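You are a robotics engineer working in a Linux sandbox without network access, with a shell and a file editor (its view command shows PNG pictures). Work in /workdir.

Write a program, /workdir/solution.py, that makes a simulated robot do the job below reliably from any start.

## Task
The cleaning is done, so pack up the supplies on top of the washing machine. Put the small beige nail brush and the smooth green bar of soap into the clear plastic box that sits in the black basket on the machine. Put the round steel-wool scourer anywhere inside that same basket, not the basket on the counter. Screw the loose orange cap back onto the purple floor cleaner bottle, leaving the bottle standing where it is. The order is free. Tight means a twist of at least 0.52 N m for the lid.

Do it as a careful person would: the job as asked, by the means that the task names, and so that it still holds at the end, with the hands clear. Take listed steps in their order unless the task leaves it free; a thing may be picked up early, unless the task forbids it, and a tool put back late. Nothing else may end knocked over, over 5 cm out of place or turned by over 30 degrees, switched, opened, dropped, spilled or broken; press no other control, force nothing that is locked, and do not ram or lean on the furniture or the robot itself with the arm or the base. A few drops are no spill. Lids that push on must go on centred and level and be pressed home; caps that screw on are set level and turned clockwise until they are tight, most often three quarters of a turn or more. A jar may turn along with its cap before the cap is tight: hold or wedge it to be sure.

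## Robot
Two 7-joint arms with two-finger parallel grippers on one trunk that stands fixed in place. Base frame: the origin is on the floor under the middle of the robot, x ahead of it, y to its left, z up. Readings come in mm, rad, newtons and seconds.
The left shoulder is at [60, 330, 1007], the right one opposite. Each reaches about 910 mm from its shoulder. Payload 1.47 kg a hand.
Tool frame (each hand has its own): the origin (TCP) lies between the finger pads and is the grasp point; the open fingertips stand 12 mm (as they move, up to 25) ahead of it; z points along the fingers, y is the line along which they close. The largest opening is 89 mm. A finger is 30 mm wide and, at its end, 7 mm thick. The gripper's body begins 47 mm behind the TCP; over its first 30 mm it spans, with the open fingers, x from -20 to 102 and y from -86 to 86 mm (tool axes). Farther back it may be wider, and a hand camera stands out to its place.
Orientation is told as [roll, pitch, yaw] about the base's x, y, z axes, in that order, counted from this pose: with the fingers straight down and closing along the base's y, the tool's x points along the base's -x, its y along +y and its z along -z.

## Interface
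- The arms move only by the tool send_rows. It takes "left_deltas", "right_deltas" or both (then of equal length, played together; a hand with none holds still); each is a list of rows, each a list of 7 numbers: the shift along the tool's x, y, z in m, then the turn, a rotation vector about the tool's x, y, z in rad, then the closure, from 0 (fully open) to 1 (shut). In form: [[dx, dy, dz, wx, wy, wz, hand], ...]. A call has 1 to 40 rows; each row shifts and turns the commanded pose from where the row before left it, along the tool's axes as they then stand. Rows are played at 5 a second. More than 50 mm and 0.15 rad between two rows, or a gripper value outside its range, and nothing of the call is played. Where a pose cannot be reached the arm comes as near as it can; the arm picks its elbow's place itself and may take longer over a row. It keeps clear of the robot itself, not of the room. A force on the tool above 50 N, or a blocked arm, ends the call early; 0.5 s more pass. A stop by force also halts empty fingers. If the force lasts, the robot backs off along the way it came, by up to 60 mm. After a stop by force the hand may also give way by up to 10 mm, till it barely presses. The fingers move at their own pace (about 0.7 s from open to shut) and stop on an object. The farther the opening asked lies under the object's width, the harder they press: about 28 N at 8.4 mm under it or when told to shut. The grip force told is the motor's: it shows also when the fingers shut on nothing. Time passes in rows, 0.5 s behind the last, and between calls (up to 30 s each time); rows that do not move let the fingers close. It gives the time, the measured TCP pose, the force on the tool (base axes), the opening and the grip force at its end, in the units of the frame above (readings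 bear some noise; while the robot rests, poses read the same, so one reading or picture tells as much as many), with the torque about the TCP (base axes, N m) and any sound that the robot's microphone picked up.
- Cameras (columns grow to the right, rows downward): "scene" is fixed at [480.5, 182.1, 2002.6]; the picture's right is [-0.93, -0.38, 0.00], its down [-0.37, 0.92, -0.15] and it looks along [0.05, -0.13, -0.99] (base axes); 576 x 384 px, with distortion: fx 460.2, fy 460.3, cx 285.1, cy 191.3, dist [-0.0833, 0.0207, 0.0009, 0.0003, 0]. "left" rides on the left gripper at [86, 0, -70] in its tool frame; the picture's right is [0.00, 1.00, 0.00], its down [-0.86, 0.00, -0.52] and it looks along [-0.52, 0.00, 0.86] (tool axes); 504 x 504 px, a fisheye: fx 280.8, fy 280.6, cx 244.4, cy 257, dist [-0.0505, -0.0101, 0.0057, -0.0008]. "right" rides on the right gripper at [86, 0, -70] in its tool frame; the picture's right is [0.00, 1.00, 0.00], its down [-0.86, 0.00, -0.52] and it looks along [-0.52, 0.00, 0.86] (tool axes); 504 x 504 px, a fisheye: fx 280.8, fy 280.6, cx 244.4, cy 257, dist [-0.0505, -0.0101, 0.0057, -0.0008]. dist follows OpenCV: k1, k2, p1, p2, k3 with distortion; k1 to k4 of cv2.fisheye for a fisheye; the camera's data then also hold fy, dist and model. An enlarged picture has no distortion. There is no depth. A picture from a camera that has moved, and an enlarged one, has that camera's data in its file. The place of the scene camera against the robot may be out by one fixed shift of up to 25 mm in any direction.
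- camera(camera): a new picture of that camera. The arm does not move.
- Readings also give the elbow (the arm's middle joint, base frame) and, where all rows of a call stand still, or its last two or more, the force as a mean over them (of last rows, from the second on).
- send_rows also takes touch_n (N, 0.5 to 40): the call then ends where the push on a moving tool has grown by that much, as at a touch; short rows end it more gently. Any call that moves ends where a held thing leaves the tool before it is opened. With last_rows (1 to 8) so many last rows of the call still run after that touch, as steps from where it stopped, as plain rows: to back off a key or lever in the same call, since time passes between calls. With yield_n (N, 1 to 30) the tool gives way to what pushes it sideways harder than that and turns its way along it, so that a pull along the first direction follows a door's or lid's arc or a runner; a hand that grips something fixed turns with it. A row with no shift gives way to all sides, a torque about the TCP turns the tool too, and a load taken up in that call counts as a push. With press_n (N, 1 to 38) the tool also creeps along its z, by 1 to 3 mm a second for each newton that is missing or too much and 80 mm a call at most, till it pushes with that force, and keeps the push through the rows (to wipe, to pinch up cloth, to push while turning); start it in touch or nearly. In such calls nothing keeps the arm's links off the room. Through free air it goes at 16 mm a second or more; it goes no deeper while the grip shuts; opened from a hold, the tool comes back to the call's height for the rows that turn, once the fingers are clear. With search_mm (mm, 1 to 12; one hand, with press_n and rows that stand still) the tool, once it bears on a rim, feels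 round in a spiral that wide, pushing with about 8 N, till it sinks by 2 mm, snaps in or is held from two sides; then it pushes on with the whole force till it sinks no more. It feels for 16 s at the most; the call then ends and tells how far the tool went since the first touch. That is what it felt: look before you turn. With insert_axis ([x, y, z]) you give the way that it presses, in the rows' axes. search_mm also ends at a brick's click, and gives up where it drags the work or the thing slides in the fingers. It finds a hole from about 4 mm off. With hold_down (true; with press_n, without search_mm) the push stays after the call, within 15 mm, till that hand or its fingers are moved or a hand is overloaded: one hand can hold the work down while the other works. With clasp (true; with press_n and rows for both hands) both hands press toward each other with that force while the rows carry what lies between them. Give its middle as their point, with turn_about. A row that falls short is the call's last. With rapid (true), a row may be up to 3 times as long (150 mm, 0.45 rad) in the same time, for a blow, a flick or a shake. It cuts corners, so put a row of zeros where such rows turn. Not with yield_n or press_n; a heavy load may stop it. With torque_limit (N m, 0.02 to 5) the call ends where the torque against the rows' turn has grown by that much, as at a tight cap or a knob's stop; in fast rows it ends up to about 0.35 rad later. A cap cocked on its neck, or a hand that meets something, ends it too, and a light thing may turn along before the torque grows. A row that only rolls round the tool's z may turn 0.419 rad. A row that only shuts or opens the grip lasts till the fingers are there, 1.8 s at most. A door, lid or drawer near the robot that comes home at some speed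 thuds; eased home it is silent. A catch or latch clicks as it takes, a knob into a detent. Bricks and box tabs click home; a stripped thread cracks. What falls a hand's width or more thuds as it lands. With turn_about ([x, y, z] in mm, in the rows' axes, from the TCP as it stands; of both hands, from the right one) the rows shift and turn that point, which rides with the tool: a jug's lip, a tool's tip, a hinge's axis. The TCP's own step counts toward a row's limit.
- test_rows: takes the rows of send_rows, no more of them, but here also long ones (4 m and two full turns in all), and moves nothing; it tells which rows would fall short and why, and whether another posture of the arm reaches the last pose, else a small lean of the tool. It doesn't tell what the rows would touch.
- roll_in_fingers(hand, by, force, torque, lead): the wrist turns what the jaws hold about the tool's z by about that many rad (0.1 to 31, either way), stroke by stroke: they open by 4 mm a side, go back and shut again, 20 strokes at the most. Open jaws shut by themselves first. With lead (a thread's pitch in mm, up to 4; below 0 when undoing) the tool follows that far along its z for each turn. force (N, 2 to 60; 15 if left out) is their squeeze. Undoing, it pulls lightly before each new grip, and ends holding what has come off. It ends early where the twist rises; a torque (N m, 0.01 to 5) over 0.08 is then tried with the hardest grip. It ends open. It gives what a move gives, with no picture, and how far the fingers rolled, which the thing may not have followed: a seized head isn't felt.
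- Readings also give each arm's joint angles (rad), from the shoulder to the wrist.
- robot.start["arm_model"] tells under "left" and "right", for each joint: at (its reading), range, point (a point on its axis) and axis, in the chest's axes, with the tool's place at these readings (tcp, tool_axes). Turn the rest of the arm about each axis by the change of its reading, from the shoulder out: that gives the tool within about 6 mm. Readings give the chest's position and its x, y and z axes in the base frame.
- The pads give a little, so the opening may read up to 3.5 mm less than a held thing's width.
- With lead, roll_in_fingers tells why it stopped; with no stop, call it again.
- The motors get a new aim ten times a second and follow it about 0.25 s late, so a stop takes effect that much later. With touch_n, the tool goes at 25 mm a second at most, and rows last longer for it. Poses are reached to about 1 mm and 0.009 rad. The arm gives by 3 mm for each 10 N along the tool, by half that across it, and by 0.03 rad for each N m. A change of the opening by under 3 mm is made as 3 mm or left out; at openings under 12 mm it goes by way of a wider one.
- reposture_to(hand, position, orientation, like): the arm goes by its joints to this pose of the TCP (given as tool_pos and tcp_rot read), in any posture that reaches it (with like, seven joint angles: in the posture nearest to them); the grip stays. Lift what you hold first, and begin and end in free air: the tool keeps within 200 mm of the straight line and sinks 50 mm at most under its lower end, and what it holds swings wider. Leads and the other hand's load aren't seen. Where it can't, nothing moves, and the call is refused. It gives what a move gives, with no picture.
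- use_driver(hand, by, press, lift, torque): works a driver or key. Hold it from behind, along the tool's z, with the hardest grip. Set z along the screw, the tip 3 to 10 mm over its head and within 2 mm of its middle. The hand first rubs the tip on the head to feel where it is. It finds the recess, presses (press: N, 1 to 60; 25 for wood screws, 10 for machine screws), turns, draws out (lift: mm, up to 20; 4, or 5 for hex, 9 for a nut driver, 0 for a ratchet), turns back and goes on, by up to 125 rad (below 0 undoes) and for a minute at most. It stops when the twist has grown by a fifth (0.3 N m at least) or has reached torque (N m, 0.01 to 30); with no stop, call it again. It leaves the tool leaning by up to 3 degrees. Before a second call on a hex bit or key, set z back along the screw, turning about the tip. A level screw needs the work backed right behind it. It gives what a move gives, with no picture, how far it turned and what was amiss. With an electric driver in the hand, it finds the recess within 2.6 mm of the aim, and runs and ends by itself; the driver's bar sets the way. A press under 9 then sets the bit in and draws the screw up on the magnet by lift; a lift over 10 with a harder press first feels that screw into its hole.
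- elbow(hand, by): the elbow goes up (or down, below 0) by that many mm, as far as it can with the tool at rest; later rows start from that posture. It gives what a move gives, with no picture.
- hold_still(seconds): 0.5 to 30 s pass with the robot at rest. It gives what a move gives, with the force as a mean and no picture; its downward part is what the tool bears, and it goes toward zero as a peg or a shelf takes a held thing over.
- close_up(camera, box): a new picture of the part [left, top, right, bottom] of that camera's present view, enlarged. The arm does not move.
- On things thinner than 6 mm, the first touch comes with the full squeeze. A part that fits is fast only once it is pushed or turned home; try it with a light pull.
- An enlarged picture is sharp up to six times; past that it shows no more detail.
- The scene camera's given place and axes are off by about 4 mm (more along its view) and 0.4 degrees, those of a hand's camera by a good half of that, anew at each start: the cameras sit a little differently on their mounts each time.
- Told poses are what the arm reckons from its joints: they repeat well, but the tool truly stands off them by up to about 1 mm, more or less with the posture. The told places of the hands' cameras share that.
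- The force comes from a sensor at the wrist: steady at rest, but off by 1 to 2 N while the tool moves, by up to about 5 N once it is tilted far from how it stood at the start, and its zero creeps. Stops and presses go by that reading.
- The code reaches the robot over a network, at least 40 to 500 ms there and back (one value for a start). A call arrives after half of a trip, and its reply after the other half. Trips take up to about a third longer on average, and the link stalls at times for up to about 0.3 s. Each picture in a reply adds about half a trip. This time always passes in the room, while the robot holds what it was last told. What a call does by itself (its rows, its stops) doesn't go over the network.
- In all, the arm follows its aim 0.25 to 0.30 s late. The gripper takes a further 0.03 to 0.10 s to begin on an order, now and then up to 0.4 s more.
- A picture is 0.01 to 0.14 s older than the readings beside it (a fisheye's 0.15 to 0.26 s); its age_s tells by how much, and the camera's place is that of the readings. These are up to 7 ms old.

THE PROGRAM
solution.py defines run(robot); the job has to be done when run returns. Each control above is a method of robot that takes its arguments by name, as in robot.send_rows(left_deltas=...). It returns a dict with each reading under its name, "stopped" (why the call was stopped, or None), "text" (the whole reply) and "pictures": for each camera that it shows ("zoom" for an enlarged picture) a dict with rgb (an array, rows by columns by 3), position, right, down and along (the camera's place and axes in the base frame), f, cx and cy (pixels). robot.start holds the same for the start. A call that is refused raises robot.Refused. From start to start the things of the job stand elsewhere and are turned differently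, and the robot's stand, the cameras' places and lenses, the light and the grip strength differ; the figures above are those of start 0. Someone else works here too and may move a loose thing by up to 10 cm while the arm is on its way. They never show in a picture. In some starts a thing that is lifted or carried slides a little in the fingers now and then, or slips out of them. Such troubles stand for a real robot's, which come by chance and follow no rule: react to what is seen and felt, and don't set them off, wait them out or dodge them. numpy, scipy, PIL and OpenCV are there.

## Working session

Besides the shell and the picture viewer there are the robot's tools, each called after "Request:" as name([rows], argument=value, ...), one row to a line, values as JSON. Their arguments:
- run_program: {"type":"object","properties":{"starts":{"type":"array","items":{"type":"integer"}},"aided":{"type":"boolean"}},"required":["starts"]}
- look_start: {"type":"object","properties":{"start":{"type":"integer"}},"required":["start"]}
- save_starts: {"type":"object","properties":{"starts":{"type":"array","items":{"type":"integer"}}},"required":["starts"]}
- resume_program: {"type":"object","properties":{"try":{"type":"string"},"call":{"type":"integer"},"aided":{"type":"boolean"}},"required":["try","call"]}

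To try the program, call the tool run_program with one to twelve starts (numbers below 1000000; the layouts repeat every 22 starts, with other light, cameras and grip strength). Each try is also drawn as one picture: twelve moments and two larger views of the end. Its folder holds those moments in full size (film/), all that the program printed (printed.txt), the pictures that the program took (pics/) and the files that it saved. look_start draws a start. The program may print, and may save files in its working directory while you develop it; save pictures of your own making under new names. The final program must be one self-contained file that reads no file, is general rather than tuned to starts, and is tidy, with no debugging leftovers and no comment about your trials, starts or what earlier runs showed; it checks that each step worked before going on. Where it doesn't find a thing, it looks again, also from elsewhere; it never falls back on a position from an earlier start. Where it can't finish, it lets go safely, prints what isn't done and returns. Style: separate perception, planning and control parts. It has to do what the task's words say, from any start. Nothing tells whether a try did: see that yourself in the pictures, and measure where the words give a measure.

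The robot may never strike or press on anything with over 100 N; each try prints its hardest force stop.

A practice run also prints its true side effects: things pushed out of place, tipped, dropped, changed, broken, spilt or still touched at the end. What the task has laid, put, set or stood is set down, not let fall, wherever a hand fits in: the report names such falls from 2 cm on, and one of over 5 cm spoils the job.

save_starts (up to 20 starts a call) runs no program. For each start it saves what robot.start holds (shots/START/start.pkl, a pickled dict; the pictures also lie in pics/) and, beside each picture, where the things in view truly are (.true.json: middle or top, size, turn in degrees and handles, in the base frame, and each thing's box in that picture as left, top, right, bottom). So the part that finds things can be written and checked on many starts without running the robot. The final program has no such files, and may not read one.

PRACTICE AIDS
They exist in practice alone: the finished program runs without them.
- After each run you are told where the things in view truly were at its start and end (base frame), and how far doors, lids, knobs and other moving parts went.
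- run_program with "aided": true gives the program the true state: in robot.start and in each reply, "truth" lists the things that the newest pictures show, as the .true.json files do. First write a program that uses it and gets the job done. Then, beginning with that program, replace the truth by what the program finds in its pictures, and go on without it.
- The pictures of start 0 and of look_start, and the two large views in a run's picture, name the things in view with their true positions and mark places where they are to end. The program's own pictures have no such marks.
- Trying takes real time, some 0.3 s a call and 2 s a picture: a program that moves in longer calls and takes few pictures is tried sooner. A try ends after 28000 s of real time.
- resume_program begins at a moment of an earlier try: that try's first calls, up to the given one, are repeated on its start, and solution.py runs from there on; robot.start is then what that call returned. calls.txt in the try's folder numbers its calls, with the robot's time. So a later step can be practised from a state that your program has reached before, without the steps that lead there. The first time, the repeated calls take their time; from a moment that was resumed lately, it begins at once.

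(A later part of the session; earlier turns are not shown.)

```bash
cd /workdir && cat src/d1_view.py src/d2_find.py
```

```text
# ======================================================================================
# Perception: pictures, top views and contours
# ======================================================================================

class View:
    """One picture with its camera. Colour is told as tone, redness and blueness, all of them logarithms."""

    def __init__(self, picture, shift=(0.0, 0.0, 0.0), tint=(0.0, 0.0)):
        self.eye = np.array(picture["position"], float) + shift
        self.axes = Rotation.from_matrix(np.array([picture["right"], picture["down"], picture["along"]], float)).as_matrix()
        self.focal = np.array([picture["f"], picture.get("fy", picture["f"])], float)
        self.middle = np.array([picture["cx"], picture["cy"]], float)
        self.model, self.dist = picture.get("model"), picture.get("dist")
        rgb = np.asarray(picture["rgb"], np.float32) + 4
        self.size = np.array(rgb.shape[1::-1])
        self.tone = np.log(rgb.mean(2))
        logs = np.log(cv2.GaussianBlur(rgb, (0, 0), 0.8))
        self.redness = logs[..., 0] - logs[..., 1] - np.float32(tint[0])
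        self.blueness = logs[..., 2] - logs[..., 1] - np.float32(tint[1])
        self.colour = np.dstack([0.5 * self.tone, 2 * self.redness, 0.6 * self.blueness])

    def project(self, points):
        """Pixel (column, row) of base-frame points."""
        local = (points - self.eye) @ self.axes.T
        flat = local[..., :2] / np.maximum(local[..., 2:], 1e-3)
        radius = np.linalg.norm(flat, axis=-1, keepdims=True) + 1e-9
        if self.model == "fisheye":
            angle = np.arctan(radius)
            flat = flat / radius * angle * np.polyval([*self.dist[::-1], 1], angle ** 2)
        elif self.model:
            k1, k2, p1, p2, k3 = self.dist
            squared = np.minimum(radius, 1.2) ** 2
            flat = flat * (np.polyval([k3, k2, k1, 1], squared) + 2 * flat @ [[p2], [p1]]) + squared * (p2, p1)
        return flat * self.focal + self.middle

    def margin(self, points):
        """How far inside the picture points lie, in pixels."""
        pixels = self.project(points)
        inside = np.minimum(pixels, self.size - 1 - pixels).min(-1)
        if self.model == "fisheye":
            inside = np.minimum(inside, 0.56 * self.size[0] - np.linalg.norm(pixels - self.middle, axis=-1))
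        return inside

    def scale(self, point):
        """Pixels for each mm at a point."""
        across = np.cross(unit(point - self.eye), self.axes[:2])
        return float(np.linalg.norm(self.project(point + across) - self.project(point), axis=1).mean())


def sample(image, pixels):
    """An image's values at pixels (rows, columns, 2)."""
    pixels = np.clip(pixels, -10, 5000).astype(np.float32)
    return cv2.remap(image, pixels[..., 0], pixels[..., 1], cv2.INTER_LINEAR, borderMode=cv2.BORDER_REPLICATE)


class TopView:
    """A square of the level plane at height z round a place, as a picture shows it, in cells."""

    def __init__(self, view, place, half, z, cell):
        self.view, self.place, self.cell = view, place, cell
        self.u, self.v = grid(half, cell)
        self.points = place.point(self.u, self.v, z)
        self.pixels, self.seen = view.project(self.points), view.margin(self.points) > 0

    def of(self, image):
        blur = 0.4 * self.cell * self.view.scale(self.points[len(self.u) // 2, len(self.u) // 2])
        return sample(cv2.GaussianBlur(image, (0, 0), min(blur, 8)) if blur > 0.6 else image, self.pixels)

    def smooth(self, values, width):
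        return cv2.GaussianBlur(values, (0, 0), width / self.cell)

    def match(self, values, pattern):
        """How well a pattern fits the values with its middle at each cell."""
        return cv2.filter2D(np.float32(values * self.seen), -1, np.float32(pattern), borderType=cv2.BORDER_CONSTANT)

    def scan(self, layers, patterns, half, yaws):
        """The best fit at each cell of patterns(u, v), one for each layer, turned by any of the yaws; and that yaw."""
        u, v = grid(half, self.cell)
        turned = (patterns(*Place(0, 0, yaw).local(np.stack([u, v], -1))) for yaw in yaws)
        scores = np.array([sum(map(self.match, layers, pattern)) for pattern in turned])
        return scores.max(0), np.asarray(yaws)[scores.argmax(0)]

    def peaks(self, score, yaw, apart, count=1):
        """The best cells as (score, place), each at least so far from the others."""
        score, yaw, found = score.copy(), np.broadcast_to(yaw, score.shape), []
        while len(found) < count and score.max() > 0:
            at = np.unravel_index(score.argmax(), score.shape)
            distance = np.hypot(self.u - self.u[at], self.v - self.v[at])
            weight = np.maximum(score - 0.9 * score[at], 0) * (distance < 3 * self.cell)
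            u, v = (np.average(axis, weights=weight) for axis in (self.u, self.v))
            found.append((float(score[at]), self.place.shifted(u, v, yaw[at])))
            score[distance < apart] = 0
        return found


def grid(half, cell):
    steps = np.arange(-(half // cell), half // cell + 1) * cell
    return np.meshgrid(steps, steps, indexing="ij")


def band(distance, start, end):
    """Weights that add up to one over the cells whose distance lies between start and end."""
    weights = np.clip(np.minimum(distance - start, end - distance) / 3 + 0.5, 0, 1)
    return weights / weights.sum()


def ramp(values, zero, one):
    return np.clip((values - zero) / (one - zero), 0, 1)


def contour_marks(view, image, model, values, spread, reach, line):
    """Where an image has an edge (or a bright line) near the outline of a convex model.

    For spots all round the outline: how each moves outward with the model's values, how far out
    the edge lies, both in mm, and how clear it is, from 0 to 1.
    """
    nudges = 0.01 * np.vstack([np.zeros(len(spread)), np.diag(spread)])
    points = np.array([model(values + nudge) for nudge in nudges])
    middle = points[0].mean(0)
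    frame = np.linalg.svd([middle - view.eye])[2]
    local = (points[0] - view.eye) @ frame.T
    flat = 1000 * local[:, 1:] / local[:, :1]
    hull = cv2.convexHull(np.float32(flat), returnPoints=False)[:, 0]
    hull = np.r_[hull, hull[0]]
    along = np.r_[0, np.cumsum(np.linalg.norm(np.diff(flat[hull], axis=0), axis=1))]
    side, share = np.divmod(np.interp(np.linspace(0, along[-1], 100, endpoint=False), along, np.arange(len(hull))), 1)
    starts, ends = points[:, hull[side.astype(int)]], points[:, hull[side.astype(int) + 1]]
    spots = starts + share[:, None] * (ends - starts)
    normals = unit(np.cross(ends[0] - starts[0], spots[0] - view.eye))
    normals *= np.sign(((spots[0] - middle) * normals).sum(1, keepdims=True))
    motion = ((spots[1:] - spots[0]) * normals).sum(2).T / (0.01 * spread)

    pixel = 1 / view.scale(middle)
    step = max(reach / 16, 0.35 * pixel)
    width, count = max(round(max(0.2 * reach, 1.3 * pixel) / step), 2), max(int(reach / step), 4)
    offsets = step * np.arange(-count - 2 * width, count + 2 * width + 1)
    profile = sample(image, view.project(spots[0, :, None] + offsets[:, None] * normals[:, None]))
    profile = ndimage.gaussian_filter1d(profile, width / 2.5, axis=1)
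    if line:
        strength = profile[:, 2 * width:-2 * width] - np.maximum(profile[:, :-4 * width], profile[:, 4 * width:])
    else:
        strength = profile[:, width:-3 * width] - profile[:, 3 * width:-width]
        strength = np.linalg.norm(strength, axis=2) if strength.ndim == 3 else strength
    offsets = offsets[2 * width:-2 * width]
    best = (strength * (1 - 0.4 * (offsets / offsets[-1]) ** 2)).argmax(1)
    peak = strength[np.arange(len(best)), best]
    summit = np.maximum(strength - 0.7 * peak[:, None], 1e-6) * (np.abs(offsets - offsets[best, None]) < 2 * width * step)
    return motion, summit @ offsets / summit.sum(1), ramp(peak, 0.08, 0.4) * (view.margin(spots[0]) > 2), np.full(len(best), pixel)


def fit_contour(sights, model, guess, spread, reaches=(12, 6, 3, 2), line=False):
    """Fit a convex model's values to (view, image) pairs; also gives the share of its outline that is borne out."""
    guess, spread = np.array(guess, float), np.array(spread, float)
    values = guess.copy()
    for reach in reaches:
        marks = [contour_marks(view, image, model, values, spread, reach, line) for view, image in sights]
        motion, offset, clarity, pixel = map(np.concatenate, zip(*marks))
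        tolerance, change = 0.35 * reach + 0.5 * pixel, np.zeros(len(values))
        for looseness in (3, 2, 1.5, 1, 1):
            support = clarity / (1 + ((offset - motion @ change) / (looseness * tolerance)) ** 2) ** 2
            weighted = motion.T * support / (1 + pixel ** 2) / 4
            change = np.linalg.solve(weighted @ motion + np.diag(spread ** -2.0), weighted @ offset + (guess - values) / spread ** 2)
        values += change
    return values, float(support.mean())


# ======================================================================================
# Perception: finding the machine and what stands on it
# ======================================================================================

# The fields of the machine's top in the order that they cover each other: from u to u, from v to v, tone and blueness.
TOP_FIELDS = ((-277, 280, -287, 308, 0.9, -0.4), (-179, 223, -222, 237, -0.7, -0.1), (118, 223, -222, 237, -0.5, 0.7),
              (223, 280, -222, 237, 0.6, 0.1), (-262, -180, -220, 222, 0.6, 0.1), (-179, -99, -205, 225, 0.1, 0.2),
              (-227, -192, -95, 52, -0.9, 0.1), (-179, -105, -95, 110, 1.2, 0.0), (-147, -115, -85, 100, -1.0, 0.4))


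def locate_machine(view, near, reach, yaws, cell):
    """The best fit of the fields of the machine's top within reach of a place: (score, place)."""
    top = TopView(view, near, reach + 400, TOP_Z + 2, cell)

    def detail(values):
        return np.clip(top.smooth(values, 0.8 * cell) - top.smooth(values, 6 * cell), -0.5, 0.5)

    def patterns(u, v):
        painted = np.zeros((2, *u.shape), np.float32)
        for u0, u1, v0, v1, *colour in TOP_FIELDS:
            cover = ramp(np.minimum(u - u0, u1 - u), -cell / 2, cell / 2) * ramp(np.minimum(v - v0, v1 - v), -cell / 2, cell / 2)
            painted += cover * (np.reshape(colour, (2, 1, 1)) - painted)
        details = np.array([detail(layer) for layer in painted])
        return details / (details ** 2).sum()

    score, yaw = top.scan([detail(top.of(view.tone)), detail(top.of(view.blueness))], patterns, 440, yaws)
    return top.peaks(score * (np.hypot(top.u, top.v) < reach), yaw, reach)[0]


def colour_cast(view, machine):
    """The redness and blueness that a camera shows for the white handle of the machine's lid."""
    bar = machine.point(*np.meshgrid(np.arange(-173, -155, 4), np.arange(-80, 100, 6)), TOP_Z + 7)
    tone, redness, blueness = (sample(layer, view.project(bar)) for layer in (view.tone, view.redness, view.blueness))
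    bright = tone >= np.percentile(tone, 65)
    return np.array([np.median(redness[bright]), np.median(blueness[bright])])


def likeness(view, name):
    """How much each pixel has the colour of a thing, from 0 to 1."""
    red, blue = view.redness, view.blueness
    if name == "soap":
        return ramp(np.minimum(-red, 0.05 - blue), 0.0, 0.25)
    if name == "bottle":
        return ramp(np.minimum(1.4 * red, blue), 0.05, 0.4)
    bright = ramp(view.tone - np.log(0.5 * np.exp(np.percentile(view.tone, 90)) + 60), -1.5, -0.9)
    if name == "cap":
        return ramp(np.minimum(2.2 * red, -blue), 0.35, 0.8) * bright
    return ramp(red + 0.3 * blue, -0.02, 0.11) * ramp(blue, -0.03, -0.2) * ramp(blue, -0.95, -0.7) * bright


def speckle(top):
    """How strongly the tone varies round each cell, and that variation's doubled direction as a complex number."""
    tone = top.of(top.view.tone)
    du, dv = np.gradient(tone - top.smooth(tone, 3 * top.cell))
    total, straight, slanted = (top.smooth(part, 2.2 * top.cell) for part in (du * du + dv * dv, du * du - dv * dv, 2 * du * dv))
    return total, straight + 1j * slanted


def grey_speckle(view):
    """How much each pixel looks like steel wool from afar: grey, not black, and speckled rather than striped."""
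    du, dv = np.gradient(cv2.GaussianBlur(view.tone, (0, 0), 0.7))
    total, straight, slanted = (cv2.GaussianBlur(part, (0, 0), 1.5) for part in (du * du + dv * dv, du * du - dv * dv, 2 * du * dv))
    speckled = ramp(np.sqrt(np.maximum(total - np.hypot(straight, slanted), 0)), 0.005, 0.03)
    tinted = np.hypot(cv2.GaussianBlur(view.redness, (0, 0), 1), 0.5 * cv2.GaussianBlur(view.blueness, (0, 0), 1))
    level = view.tone - np.percentile(view.tone, 90)
    return speckled * ramp(tinted, 0.14, 0.06) * ramp(cv2.GaussianBlur(level, (0, 0), 1.5), -2.0, -1.4)


def fit_scourer(view, guess, reach):
    """The middle from which the scourer's wires run out to all sides: (share of its ring that shows them, place)."""
    top = TopView(view, guess, reach + 40, guess.z + 29, max(0.5, 0.9 / view.scale(guess.point(0, 0, guess.z))))
    total, direction = speckle(top)
    direction /= total + 0.03 ** 2
    u, v = grid(38, top.cell)
    angle = np.arctan2(v, u)
    sectors = []
    for middle in np.arange(6) * np.pi / 3:
        weights = band(np.hypot(u, v), 12, 33) * (np.abs(wrap(angle - middle)) < np.pi / 6) * 6
        sectors.append(-top.match(direction.real, weights * np.cos(2 * angle)) - top.match(direction.imag, weights * np.sin(2 * angle)))
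    score = np.sort(sectors, 0)[:4].mean(0) * (np.hypot(top.u, top.v) < reach)
    return (top.peaks(score, 0.0, reach) or [(0.0, guess)])[0]


def skin(name):
    """Points on the coloured part of a thing, from the middle of its underside."""
    shape = SHAPES[name]
    rim, normals = outline(shape.length / 2, shape.width / 2, shape.corner, 3.0)
    return np.vstack([np.column_stack([rim - inset * normals, np.full(len(rim), height)]) for height, inset in shape.profile])


def bottle_skin(place):
    """Points on the bottle; its body is a little squarer than an ellipse."""
    angle = np.linspace(0, 2 * np.pi, 48, endpoint=False)
    height, half_u, half_v = BOTTLE_PROFILE.T[..., None]
    power = np.where(half_u > half_v, 0.8, 1.0)
    u, v = (half * np.sign(wave) * np.abs(wave) ** power for half, wave in ((half_u, np.cos(angle)), (half_v, np.sin(angle))))
    return place.point(u, v, place.z + height).reshape(-1, 3)


def past_bottle(view, bottle):
    """Which pixels the bottle, with its orange label, does not cover."""
    mask = np.ones(view.tone.shape, np.float32)
    if bottle is not None:
        points = bottle_skin(bottle)
        points = points[view.margin(points) > -60]
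        if len(points):
            cv2.fillConvexPoly(mask, cv2.convexHull(np.int32(view.project(points))), 0)
    return mask


def spot_thing(view, world, name, near, reach, count=1):
    """Where on the machine a picture has a thing's colour and shape, or the scourer's speckle: (score, place), best first."""
    shape = SHAPES[name]
    top = TopView(view, near, reach + 70, near.z + 0.7 * shape.height, 3.0)
    image = (grey_speckle(view) if name == "scourer" else likeness(view, name)) * past_bottle(view, world.bottle)

    def patterns(u, v):
        distance = outline_distance(u, v, shape.length / 2, shape.width / 2, shape.corner)
        return [band(distance, -99, -3) - 0.7 * band(distance, 6, 18)]

    score, yaw = top.scan([top.of(image)], patterns, 66, [0.0] if shape.round else np.arange(18) * np.pi / 18)
    inside = (world.top_gap(top.points * (1, 1, 0)) < 0) & (np.hypot(top.u, top.v) < reach)
    return top.peaks(score * inside, yaw, 55.0, count)


def fit_solid(view, name, model, guess, spread):
    """Fit a thing's pose by its colour, then by the sharpest edges: (share of its outline that has the colour's edge, values)."""
    values, share = fit_contour([(view, likeness(view, name))], model, guess, spread, (14, 7, 3))
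    return share, fit_contour([(view, view.colour)], model, values, spread, (2, 1.3))[0]


def fit_thing(view, name, guess):
    """Where a thing lies, near a guess: (share, place)."""
    points = skin(name)
    share, (x, y, z, yaw, *_) = fit_solid(
        view, name, lambda p: points @ (turn(Z, p[3]) @ turn(Y, p[4]) @ turn(X, p[5])).T + p[:3],
        (guess.x, guess.y, guess.z, guess.yaw, 0, 0), (15, 15, 3, 0.3, 0.06, 0.03))
    return share, Place(x, y, yaw, z)


def bright_lines(top):
    tone = top.of(top.view.tone)
    return ramp(tone - cv2.morphologyEx(tone, cv2.MORPH_OPEN, np.ones((5, 5))), 0.1, 0.7)


def locate_box(view, near, reach, yaws):
    """The best match of the clear box's bright rim: (score, place)."""
    top = TopView(view, near, reach + 130, BOX_RIM_Z, 3.0)

    def patterns(u, v):
        distance = outline_distance(u, v, *BOX_RIM_HALF, BOX_CORNER)
        return [band(distance, -4, 4) - band(np.abs(distance), 9, 20)]

    score, yaw = top.scan([bright_lines(top)], patterns, 130, yaws)
    return (top.peaks(score * (np.hypot(top.u, top.v) < reach), yaw, reach) or [(0.0, near)])[0]


def fit_box(view, guess):
    rim = outline(*BOX_RIM_HALF, BOX_CORNER, 4.0)[0]
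    (x, y, yaw, _), share = fit_contour([(view, view.tone)], lambda p: Place(*p[:3]).point(*rim.T, p[3]),
                                        (guess.x, guess.y, guess.yaw, BOX_RIM_Z), (15, 15, 0.2, 1.5), (14, 8, 5, 5), line=True)
    return share, Place(x, y, yaw)


def locate_basket(view, box):
    """The basket round the box, from above: dark up to its rim, with the striped cloth across one long side."""
    top = TopView(view, box, 290, BASKET_RIM_Z, 3.0)
    plain = cv2.medianBlur(top.of(view.tone), 5)
    edges = np.clip(plain - top.smooth(plain, 9), -0.2, 0.2) * 5
    cream = ramp(top.of(view.blueness), -0.05, -0.2) * ramp(top.of(view.redness), 0.12, 0.04)

    def patterns(u, v):
        distance = outline_distance(u, v, *BASKET_RIM_HALF, BASKET_CORNER) - 4
        cloth = (np.abs(u) < CLOTH_HALF_LENGTH - 15) & (v > 0)
        return [(band(distance, 0, 10) - band(distance, -10, 0)) * ~cloth, 8 * band(distance, -16, 4) * cloth]

    found = []
    for side in (0, np.pi):
        score, yaw = top.scan([edges, bright_lines(top) * cream], patterns, 220, side + np.radians(np.arange(-12, 13, 4)))
        usual = box.shifted(0, 0, side).shifted(0, BOX_OFFSET)
        off = np.hypot(*usual.local(top.points))
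        score = 1 + score - np.minimum(off / 50, 0.4) - 2 * np.abs(yaw - side)
        found += [(fit, usual if distance(place, usual) < 20 else place) for fit, place in top.peaks(score * (off < 60), yaw, 60)]
    return max(found, key=lambda peak: peak[0])[1]


def fit_bottle(views, guess, yaws=(0.0,), reaches=(12, 6, 4)):
    """Where the bottle stands, near a guess: (share, place)."""
    sights = [(view, likeness(view, "bottle")) for view in views]

    def model(p):
        points = bottle_skin(Place(*p[:3]))
        return points + np.outer(points[:, 2] - TOP_Z - 130, (p[3], p[4], 0))

    fits = [fit_contour(sights, model, (guess.x, guess.y, guess.yaw + yaw, 0, 0), (25, 25, 0.6, 0.015, 0.015), reaches) for yaw in yaws]
    values, share = max(fits, key=lambda fit: fit[1])
    return share, Place(*values[:3])


def locate_bottle(views, near, reach):
    """The place where all views show purple from the bottle's foot up to its neck: (share, place)."""
    score = 0
    for view in views:
        purple = likeness(view, "bottle")
        for height, radius in ((8, 30), (160, 30), (222, 20)):
            top = TopView(view, near, reach + 40, TOP_Z + height, 5.0)
            score = score + top.match(top.of(purple), band(np.hypot(*grid(40, 5.0)), -9, radius))
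    found = top.peaks(score * (np.hypot(top.u, top.v) < reach), 0.0, reach)
    return fit_bottle(views, found[0][1], np.arange(4) * np.pi / 4, (30, 20, 12, 6, 4)) if found else (0.0, near)


def fit_mouth(view, bottle):
    """The middle of the bottle's open mouth: (share of its rim that is seen, point)."""
    rim = outline(MOUTH_RADIUS, MOUTH_RADIUS, MOUTH_RADIUS, 1.5)[0] @ np.eye(2, 3)
    fits = [fit_contour([(view, view.colour)], lambda p: rim + p, bottle.point(u, v, bottle.z + MOUTH_HEIGHT), (8, 8, 2), (5, 3, 2, 1.3))
            for u, v in ((0, 0), (5, 0), (-5, 0), (0, 5), (0, -5))]
    middle, share = max(fits, key=lambda fit: fit[1])
    return share, middle
```

```bash
cd /workdir && cat src/e1_kinematics.py src/e2_world.py
```

```text
# ======================================================================================
# Planning: the robot's body
# ======================================================================================

OPEN_WIDTH = 88.8
RELEASE_PLAY = 6.0      # how much wider than a thing the fingers open to let it go
JOINT_MARGIN = 0.12     # the arm swings its elbow about once a joint nears its stop
LEAST_ELBOW_BEND = 0.68

# Balls that cover the right arm (the left is its mirror image): the number of joints that move
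# the ball, its place from the shoulder with all joints at zero, and its radius.
ARM_BALLS = np.array([
    (0, 0, 0, -210, 63), (0, 0, 0, -130, 55), (1, 0, 0, -60, 50), (1, 0, 0, 0, 50), (1, 0, 45, 0, 50),
    (2, 0, 95, 0, 50), (2, 0, 95, 60, 44), (2, 0, 90, 120, 44), (2, 0, 45, 140, 46), (2, 0, 0, 165, 46),
    (3, 10, 0, 230, 46), (3, 52, 0, 293, 48), (3, 52, -40, 293, 48),
    (4, 52, -85, 293, 45), (4, 15, -88, 335, 40), (4, -20, -80, 385, 40), (4, -25, -40, 405, 40), (4, -25, 0, 425, 42),
    (5, -25, 0, 475, 42), (5, -25, -35, 500, 40), (5, -25, -75, 530, 34), (5, -25, -82, 580, 34), (5, -25, -68, 635, 44),
    (6, -25, -20, 635, 42), (6, -25, 20, 635, 44), (6, -62, 5, 635, 44), (6, -101, 0, 630, 42), (6, -101, 0, 680, 40)], float)

# Balls that cover the gripper's body, the box on its back and its camera, in the tool frame.
HAND_BALLS = np.array(
    [(0, y, -66, 21) for y in (-32, -11, 11, 32)] + [(0, y, -88, 30) for y in (-23, 0, 23)]
    + [(0, y, -116, 37) for y in (-14, 14)] + [(0, 0, z, 39) for z in (-145, -168, -190)]
    + [(-47, y, z, 10) for y in (-9, 9) for z in (-85, -104)]
    + [(50, 0, -112, 8), (68, 0, -99, 9), (93, 0, -80, 20)], float)
CAMERA_IN_TOOL = np.array([86.0, 0.0, -70.0])


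def tip_reach(width):
    """How far the fingertips stand ahead of the TCP at this opening; they swing on links."""
    return np.sqrt(57.7 ** 2 - (width / 2 - 8) ** 2) - 32.2


def hand_balls(width):
    """Balls that cover a gripper at this opening, in the tool frame; the fingers' come first."""
    behind = np.r_[2.5:40:6.0, 44:80:5.0]
    outward = np.interp(behind, (0, 7, 9, 40, 46, 60, 76), (7, 7, 13, 13, 17, 31, 45)) - 2.5
    fingers = [(x, side * (width / 2 + out), tip_reach(width) - back, 2.5)
               for back, out in zip(behind, outward) for x in (-12.5, 0, 12.5) for side in (-1, 1)]
    return np.vstack([fingers, HAND_BALLS])


class Arm:
    """One arm's kinematics. Postures are arrays of seven joint angles, with any leading axes."""

    def __init__(self, start, hand):
        model = start["arm_model"][hand]
        chest_axes, chest = np.array(start["chest axes"]), np.array(start["chest position"])
        self.hand, self.side = hand, 1.0 if hand == "right" else -1.0
        self.limits = np.array(model["range"]) + (JOINT_MARGIN, -JOINT_MARGIN)
        self.limits[3, 0] = LEAST_ELBOW_BEND
        self.points = np.array(model["point"]) @ chest_axes + chest
        self.axes = unit(np.array(model["axis"]) @ chest_axes)
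        self.tcp = np.array(model["tcp"]) @ chest_axes + chest
        self.tool_frame = Rotation.from_matrix((np.array(model["tool_axes"]) @ chest_axes).T).as_matrix()
        self.tcp, self.tool_frame, self.points, self.axes = self.chain(-np.array(model["at"]))
        self.shoulder = self.points[0]
        self.ball_link = ARM_BALLS[:, 0].astype(int)
        self.ball_home = self.shoulder + ARM_BALLS[:, 1:4] * (1, self.side, 1)

    def links(self, q):
        """Rotation and shift of each link, from the fixed base out to the hand."""
        spin = [np.broadcast_to(np.eye(3), q.shape[:-1] + (3, 3))]
        shift = [np.zeros(q.shape[:-1] + (3,))]
        for joint in range(7):
            spin.append(spin[-1] @ turn(self.axes[joint], q[..., joint]))
            shift.append(shift[-1] + (spin[-2] - spin[-1]) @ self.points[joint])
        return np.stack(spin, -3), np.stack(shift, -2)

    def chain(self, q):
        """TCP, tool orientation, and a point on and the direction of each joint's axis."""
        spin, shift = self.links(q)
        points = np.einsum("...kij,kj->...ki", spin[..., :7, :, :], self.points) + shift[..., :7, :]
        axes = np.einsum("...kij,kj->...ki", spin[..., :7, :, :], self.axes)
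        return spin[..., 7, :, :] @ self.tcp + shift[..., 7, :], spin[..., 7, :, :] @ self.tool_frame, points, axes

    def tool(self, q):
        return self.chain(q)[:2]

    def balls(self, q):
        """Centres of the balls that cover the arm up to its wrist."""
        spin, shift = self.links(q)
        return np.einsum("...kij,kj->...ki", spin[..., self.ball_link, :, :], self.ball_home) + shift[..., self.ball_link, :]

    def cover(self, q, gripper):
        """Balls (centre, radius) that cover the arm in one posture, and the gripper's balls on it."""
        gripper = coarse(gripper)
        centres = np.vstack([self.balls(q), carried(gripper, *self.tool(q))])
        return np.column_stack([centres, np.r_[ARM_BALLS[:, 4], gripper[:, 3]]])

    def follow(self, q, position, axes, steps=4, hold_swivel=False):
        """Least joint motion from postures q (n, 7) to tool poses, as the arm itself follows rows."""
        q = q.copy()
        for step in range(steps + 1):
            tcp, frame, points, directions = self.chain(q)
            error = np.hstack([(position - tcp) / 300, rotation_between(frame, axes)])
            if step == steps:
                break
            jacobian = np.concatenate([np.cross(directions, tcp[:, None] - points) / 300, directions], 2)
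            if hold_swivel:
                jacobian[:, 2] = 0
            gram = np.swapaxes(jacobian, 1, 2) @ jacobian + 1e-4 * np.eye(6)
            change = (jacobian @ np.linalg.solve(gram, error[..., None]))[..., 0]
            q += change / np.maximum(1, np.abs(change).max(1, keepdims=True) / 0.5)
        return q, np.abs(error).max(1) < 2e-3

    def allowed(self, q):
        return np.all((q > self.limits[:, 0]) & (q < self.limits[:, 1]), -1)

    def postures(self, position, axes, swivels=(0.0, -0.4, 0.4), wrists=((0.0, 1.4),)):
        """Elbow-up postures that reach the given tool poses: (index of the pose, posture) as two arrays."""
        options = np.array([(swivel, *wrist) for swivel in swivels for wrist in wrists])
        index = np.repeat(np.arange(len(position)), len(options))
        options = np.tile(options, (len(position), 1))
        wrist = (position - 247 * axes[..., 2] - self.shoulder)[index]
        near = np.linalg.norm(wrist, axis=1) < 730
        index, options, wrist = index[near], options[near], wrist[near]
        if not len(index):
            return index, np.zeros((0, 7))
        q = np.zeros((len(index), 7))
        q[:, 0] = self.side * np.arctan2(wrist[:, 1], wrist[:, 0]) - 0.7 * options[:, 0]
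        q[:, 1], q[:, 3] = 0.3, 1.4
        q[:, [2, 4, 5]] = options
        _, frame, _, directions = self.chain(q)
        wanted = axes[index][..., 0]
        q[:, 6] = np.arctan2((np.cross(frame[..., 0], wanted) * directions[:, 6]).sum(1), (frame[..., 0] * wanted).sum(1))
        q, reached = self.follow(q, position[index], axes[index], steps=14, hold_swivel=True)
        q = wrap(q)
        good = reached & self.allowed(q)
        return index[good], q[good]

    def trace(self, q, stops, step=22.0):
        """Postures (n, samples, 7) along straight tool paths through stops, and which paths the arm can follow."""
        position, axes = self.tool(q)
        path, good = [q], np.ones(len(q), bool)
        for end, end_axes in stops:
            spin = rotation_between(axes, end_axes)
            count = int(np.ceil(max(np.linalg.norm(end - position, axis=-1).max() / step,
                                    np.linalg.norm(spin, axis=-1).max() / 0.15, 1)))
            for share in np.arange(1, count + 1) / count:
                q, reached = self.follow(q, position + share * (end - position),
                                         Rotation.from_rotvec(share * spin).as_matrix() @ axes, steps=3)
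                good &= reached & self.allowed(q)
                path.append(q)
            position, axes = end, end_axes
        return np.stack(path, 1), good


# ======================================================================================
# Planning: obstacles and free moves
# ======================================================================================

ARM_MARGIN = 14.0       # always kept round the arm's links
HAND_MARGIN = 30.0      # kept round the hand and its load on moves through free air


@dataclass
class World:
    """What is known of the scene."""
    machine: Place
    box: Place = None
    basket: Place = None     # its v axis points to the side where the cloth hangs
    bottle: Place = None
    things: dict = field(default_factory=dict)

    def in_basket(self, points):
        return outline_distance(*self.basket.local(points), *BASKET_RIM_HALF, BASKET_CORNER) < 0

    def room_gap(self, points):
        """Distance from the walls, the counter beside the machine and the robot's camera mast."""
        u, v = self.machine.local(points)
        walls = np.minimum(MACHINE_HALF[0] + BACK_GAP - u, MACHINE_HALF[1] + SIDE_GAP - v)
        counter = np.maximum(np.maximum(v + MACHINE_HALF[1] + COUNTER_GAP, -MACHINE_HALF[0] - u), points[..., 2] - COUNTER_Z)
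        return np.minimum(np.minimum(walls, counter), np.hypot(points[..., 0] + 150, points[..., 1]) - 60)

    def top_gap(self, points):
        u, v = self.machine.local(points)
        return np.maximum(outline_distance(u, v, *MACHINE_HALF, 30.0), points[..., 2] - TOP_Z)

    def basket_gap(self, points):
        u, v = self.basket.local(points)
        z = points[..., 2]
        wall = tub_wall_gap(u, v, z, BASKET_FLOOR_Z, BASKET_RIM_Z, BASKET_FLOOR_HALF, BASKET_RIM_HALF, BASKET_CORNER) - 4
        wall -= CLOTH_BULGE * ((v > 0) & (np.abs(u) < CLOTH_HALF_LENGTH))
        handle_middle = (BASKET_HANDLE_REACH + BASKET_RIM_HALF[0]) / 2
        handles = np.maximum(outline_distance(np.abs(u) - handle_middle, v, BASKET_HANDLE_REACH - handle_middle, 62, 10),
                             np.abs(z - BASKET_RIM_Z + 8) - 10)
        return np.minimum(wall, handles)

    def box_gap(self, points):
        u, v = self.box.local(points)
        floor_half = np.add(BOX_FLOOR_HALF, 2)
        return tub_wall_gap(u, v, points[..., 2], BOX_FLOOR_Z, BOX_RIM_Z, floor_half, BOX_RIM_HALF, BOX_CORNER) - 2

    def bottle_gap(self, points):
        u, v = self.bottle.local(points)
        height = points[..., 2] - TOP_Z
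        half_u, half_v = (np.interp(height, BOTTLE_PROFILE[:, 0], BOTTLE_PROFILE[:, k]) for k in (1, 2))
        return above_or_beside(outline_distance(u, v, half_u, half_v, 0.9 * half_v), points[..., 2] - NECK_Z - 6)

    def thing_gap(self, name, points):
        place, shape = self.things[name], SHAPES[name]
        beside = outline_distance(*place.local(points), shape.length / 2, shape.width / 2, shape.corner)
        return above_or_beside(beside, points[..., 2] - place.z - shape.height)

    def gap(self, points, ignore=()):
        """Distance of points from the nearest obstacle that is not named in ignore."""
        gap = self.room_gap(points)
        if "top" not in ignore:
            gap = np.minimum(gap, self.top_gap(points))
        low = points[..., 2] < NECK_Z + 120
        near, gaps = points[low], [gap[low]]
        for name, measure in (("basket", self.basket_gap), ("box", self.box_gap), ("bottle", self.bottle_gap)):
            if getattr(self, name) is not None and name not in ignore:
                gaps.append(measure(near))
        gaps += [self.thing_gap(name, near) for name in self.things if name not in ignore]
        gap[low] = np.min(gaps, 0)
        return gap


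def above_or_beside(beside, above):
    return np.hypot(np.maximum(beside, 0), np.maximum(above, 0)) + np.minimum(np.maximum(beside, above), 0)


def tub_wall_gap(u, v, z, floor_z, rim_z, floor_half, rim_half, corner):
    """Distance from the middle of the flaring wall of an open tub."""
    half_u, half_v = (np.interp(z, (floor_z, rim_z), (floor_half[k], rim_half[k])) for k in (0, 1))
    return np.hypot(outline_distance(u, v, half_u, half_v, corner), np.maximum(z - rim_z, 0))


def carried(balls, position, axes):
    """Base-frame centres of tool-frame balls at the given tool poses."""
    return position[..., None, :] + balls[:, :3] @ np.swapaxes(axes, -1, -2)


def ball_gap(centres, radii, other_centres, other_radii):
    """Least distance between two sets of balls."""
    squared = ((centres ** 2).sum(-1)[..., :, None] + (other_centres ** 2).sum(-1)[..., None, :]
               - 2 * centres @ np.swapaxes(other_centres, -1, -2))
    return (np.sqrt(np.maximum(squared, 0)) - radii[:, None] - other_radii).min((-1, -2))


def coarse(balls):
    """Fewer and larger balls for checks of the robot against itself."""
    small = balls[balls[:, 3] < 8][::7] + (0, 0, 0, 9)
    return np.vstack([small, balls[balls[:, 3] >= 8]])


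class Space:
    """The free space of one arm, with the other arm standing still where its balls are given."""

    def __init__(self, world, arm, other_balls=None):
        self.world, self.arm, self.other = world, arm, other_balls

    def hand_gap(self, position, axes, balls, ignore=()):
        """Clearance of what rides on the tool (balls in the tool frame) from the scene."""
        return (self.world.gap(carried(balls, position, axes), ignore) - balls[:, 3]).min(-1)

    def arm_gap(self, q, balls):
        """Clearance of the links from the scene, and of links and hand from the robot itself, less ARM_MARGIN."""
        link, radii = self.arm.ball_link, ARM_BALLS[:, 4]
        links, balls = self.arm.balls(q), coarse(balls)
        hand = carried(balls, *self.arm.tool(q))
        moving, inner, outer = link > 1, link < 3, link > 5
        gap = (self.world.gap(links[..., moving, :]) - radii[moving]).min(-1)
        gap = np.minimum(gap, ball_gap(hand, balls[:, 3], links[..., link < 6, :], radii[link < 6]) + 8)
        gap = np.minimum(gap, ball_gap(links[..., outer, :], radii[outer], links[..., inner, :], radii[inner]))
        own, own_radii = np.concatenate([links[..., moving, :], hand], -2), np.r_[radii[moving], balls[:, 3]]
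        if self.other is not None:
            gap = np.minimum(gap, ball_gap(own, own_radii, self.other[:, :3], self.other[:, 3]))
        return gap - ARM_MARGIN


class Router:
    """Finds straight joint moves through free air from one posture to another."""

    def __init__(self, space, start, goal, balls, over_machine):
        self.space, self.balls, self.over_machine = space, balls, over_machine
        self.ends = np.array([start, goal])
        self.end_slack = self.slack(self.ends)

    def slack(self, q):
        """Room to spare for the hand, for the links, and before a load would hang beyond the machine's edge."""
        position, axes = self.space.arm.tool(q)
        inside = -outline_distance(*self.space.world.machine.local(position), *MACHINE_HALF, 30.0)
        return np.stack([self.space.hand_gap(position, axes, self.balls) - HAND_MARGIN, self.space.arm_gap(q, self.balls) - 6,
                         inside - 30 if self.over_machine else np.zeros(len(q))], -1)

    def clear(self, q):
        """Which postures are free; next to an end that is itself tight, less room will do."""
        least = self.end_slack[:, None] + 25 * joint_distance(self.ends[:, None], q)[..., None]
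        return np.all(self.slack(q) >= np.minimum(least.min(0), 0) - 3, -1)

    def line(self, a, b):
        return np.linspace(a, b, int(np.ceil(np.abs(b - a) @ (700, 700, 450, 500, 280, 280, 110) / 22)) + 2)

    def free(self, a, b):
        q = self.line(a, b)
        return bool(self.clear(q[::6]).all() and self.clear(q).all())

    def route(self):
        """The postures to go through after the start, or None."""
        start, goal = self.ends
        if self.free(start, goal):
            return self.legs([start, goal])
        ways = [self.shortened(way) for way in itertools.islice(self.ways(), 12)]
        return self.legs(min(ways, key=lambda way: joint_distance(way[:-1], way[1:]).sum())) if ways else None

    def ways(self, attempts=300):
        """Grow a tree of free moves from each end, and yield a way whenever the trees meet."""
        start, goal = self.ends
        random = np.random.default_rng(0)
        trees = [[[start]], [[goal]]]       # each node is the way to it from its tree's root
        for attempt in range(attempts):
            tree, other = trees[attempt % 2], trees[1 - attempt % 2]
            target = start + random.uniform(-0.1, 1.1, 7) * (goal - start) + random.normal(size=7) * (0.3, 0.3, 0.2, 0.4, 0.3, 0.3, 0.4)
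            target = np.clip(target, *self.space.arm.limits.T)
            way = min(tree, key=lambda way: joint_distance(way[-1], target))
            q = self.line(way[-1], target)[:50]
            steps = np.argmin(np.r_[self.clear(q), False]) * 3 // 4
            if steps >= 2:
                way = way + [q[steps]]
                tree.append(way)
                link = min(other, key=lambda link: joint_distance(link[-1], way[-1]))
                if self.free(way[-1], link[-1]):
                    yield link + way[::-1] if attempt % 2 else way + link[::-1]

    def shortened(self, way):
        """The same way without the postures that can be left out."""
        kept = [0]
        while kept[-1] < len(way) - 1:
            at = kept[-1]
            kept.append(next(k for k in range(len(way) - 1, at, -1) if k == at + 1 or self.free(way[at], way[k])))
        return np.array(way)[kept]

    def legs(self, way):
        """The way's postures after the first, with more put in where the tool would bow or dip more than the arm allows."""
        postures = []
        for a, b in zip(way[:-1], way[1:]):
            tool = self.space.arm.tool(np.linspace(a, b, 12))[0]
            bow = np.linalg.norm(tool - np.linspace(tool[0], tool[-1], 12), axis=1).max()
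            dip = tool[[0, -1], 2].min() - tool[:, 2].min()
            postures += self.legs([a, (a + b) / 2, b]) if bow > 130 or dip > 30 else [b]
        return postures


def joint_distance(a, b):
    return np.linalg.norm((b - a) * (1.5, 1.5, 1.0, 1.2, 0.8, 0.8, 0.3), axis=-1)
```

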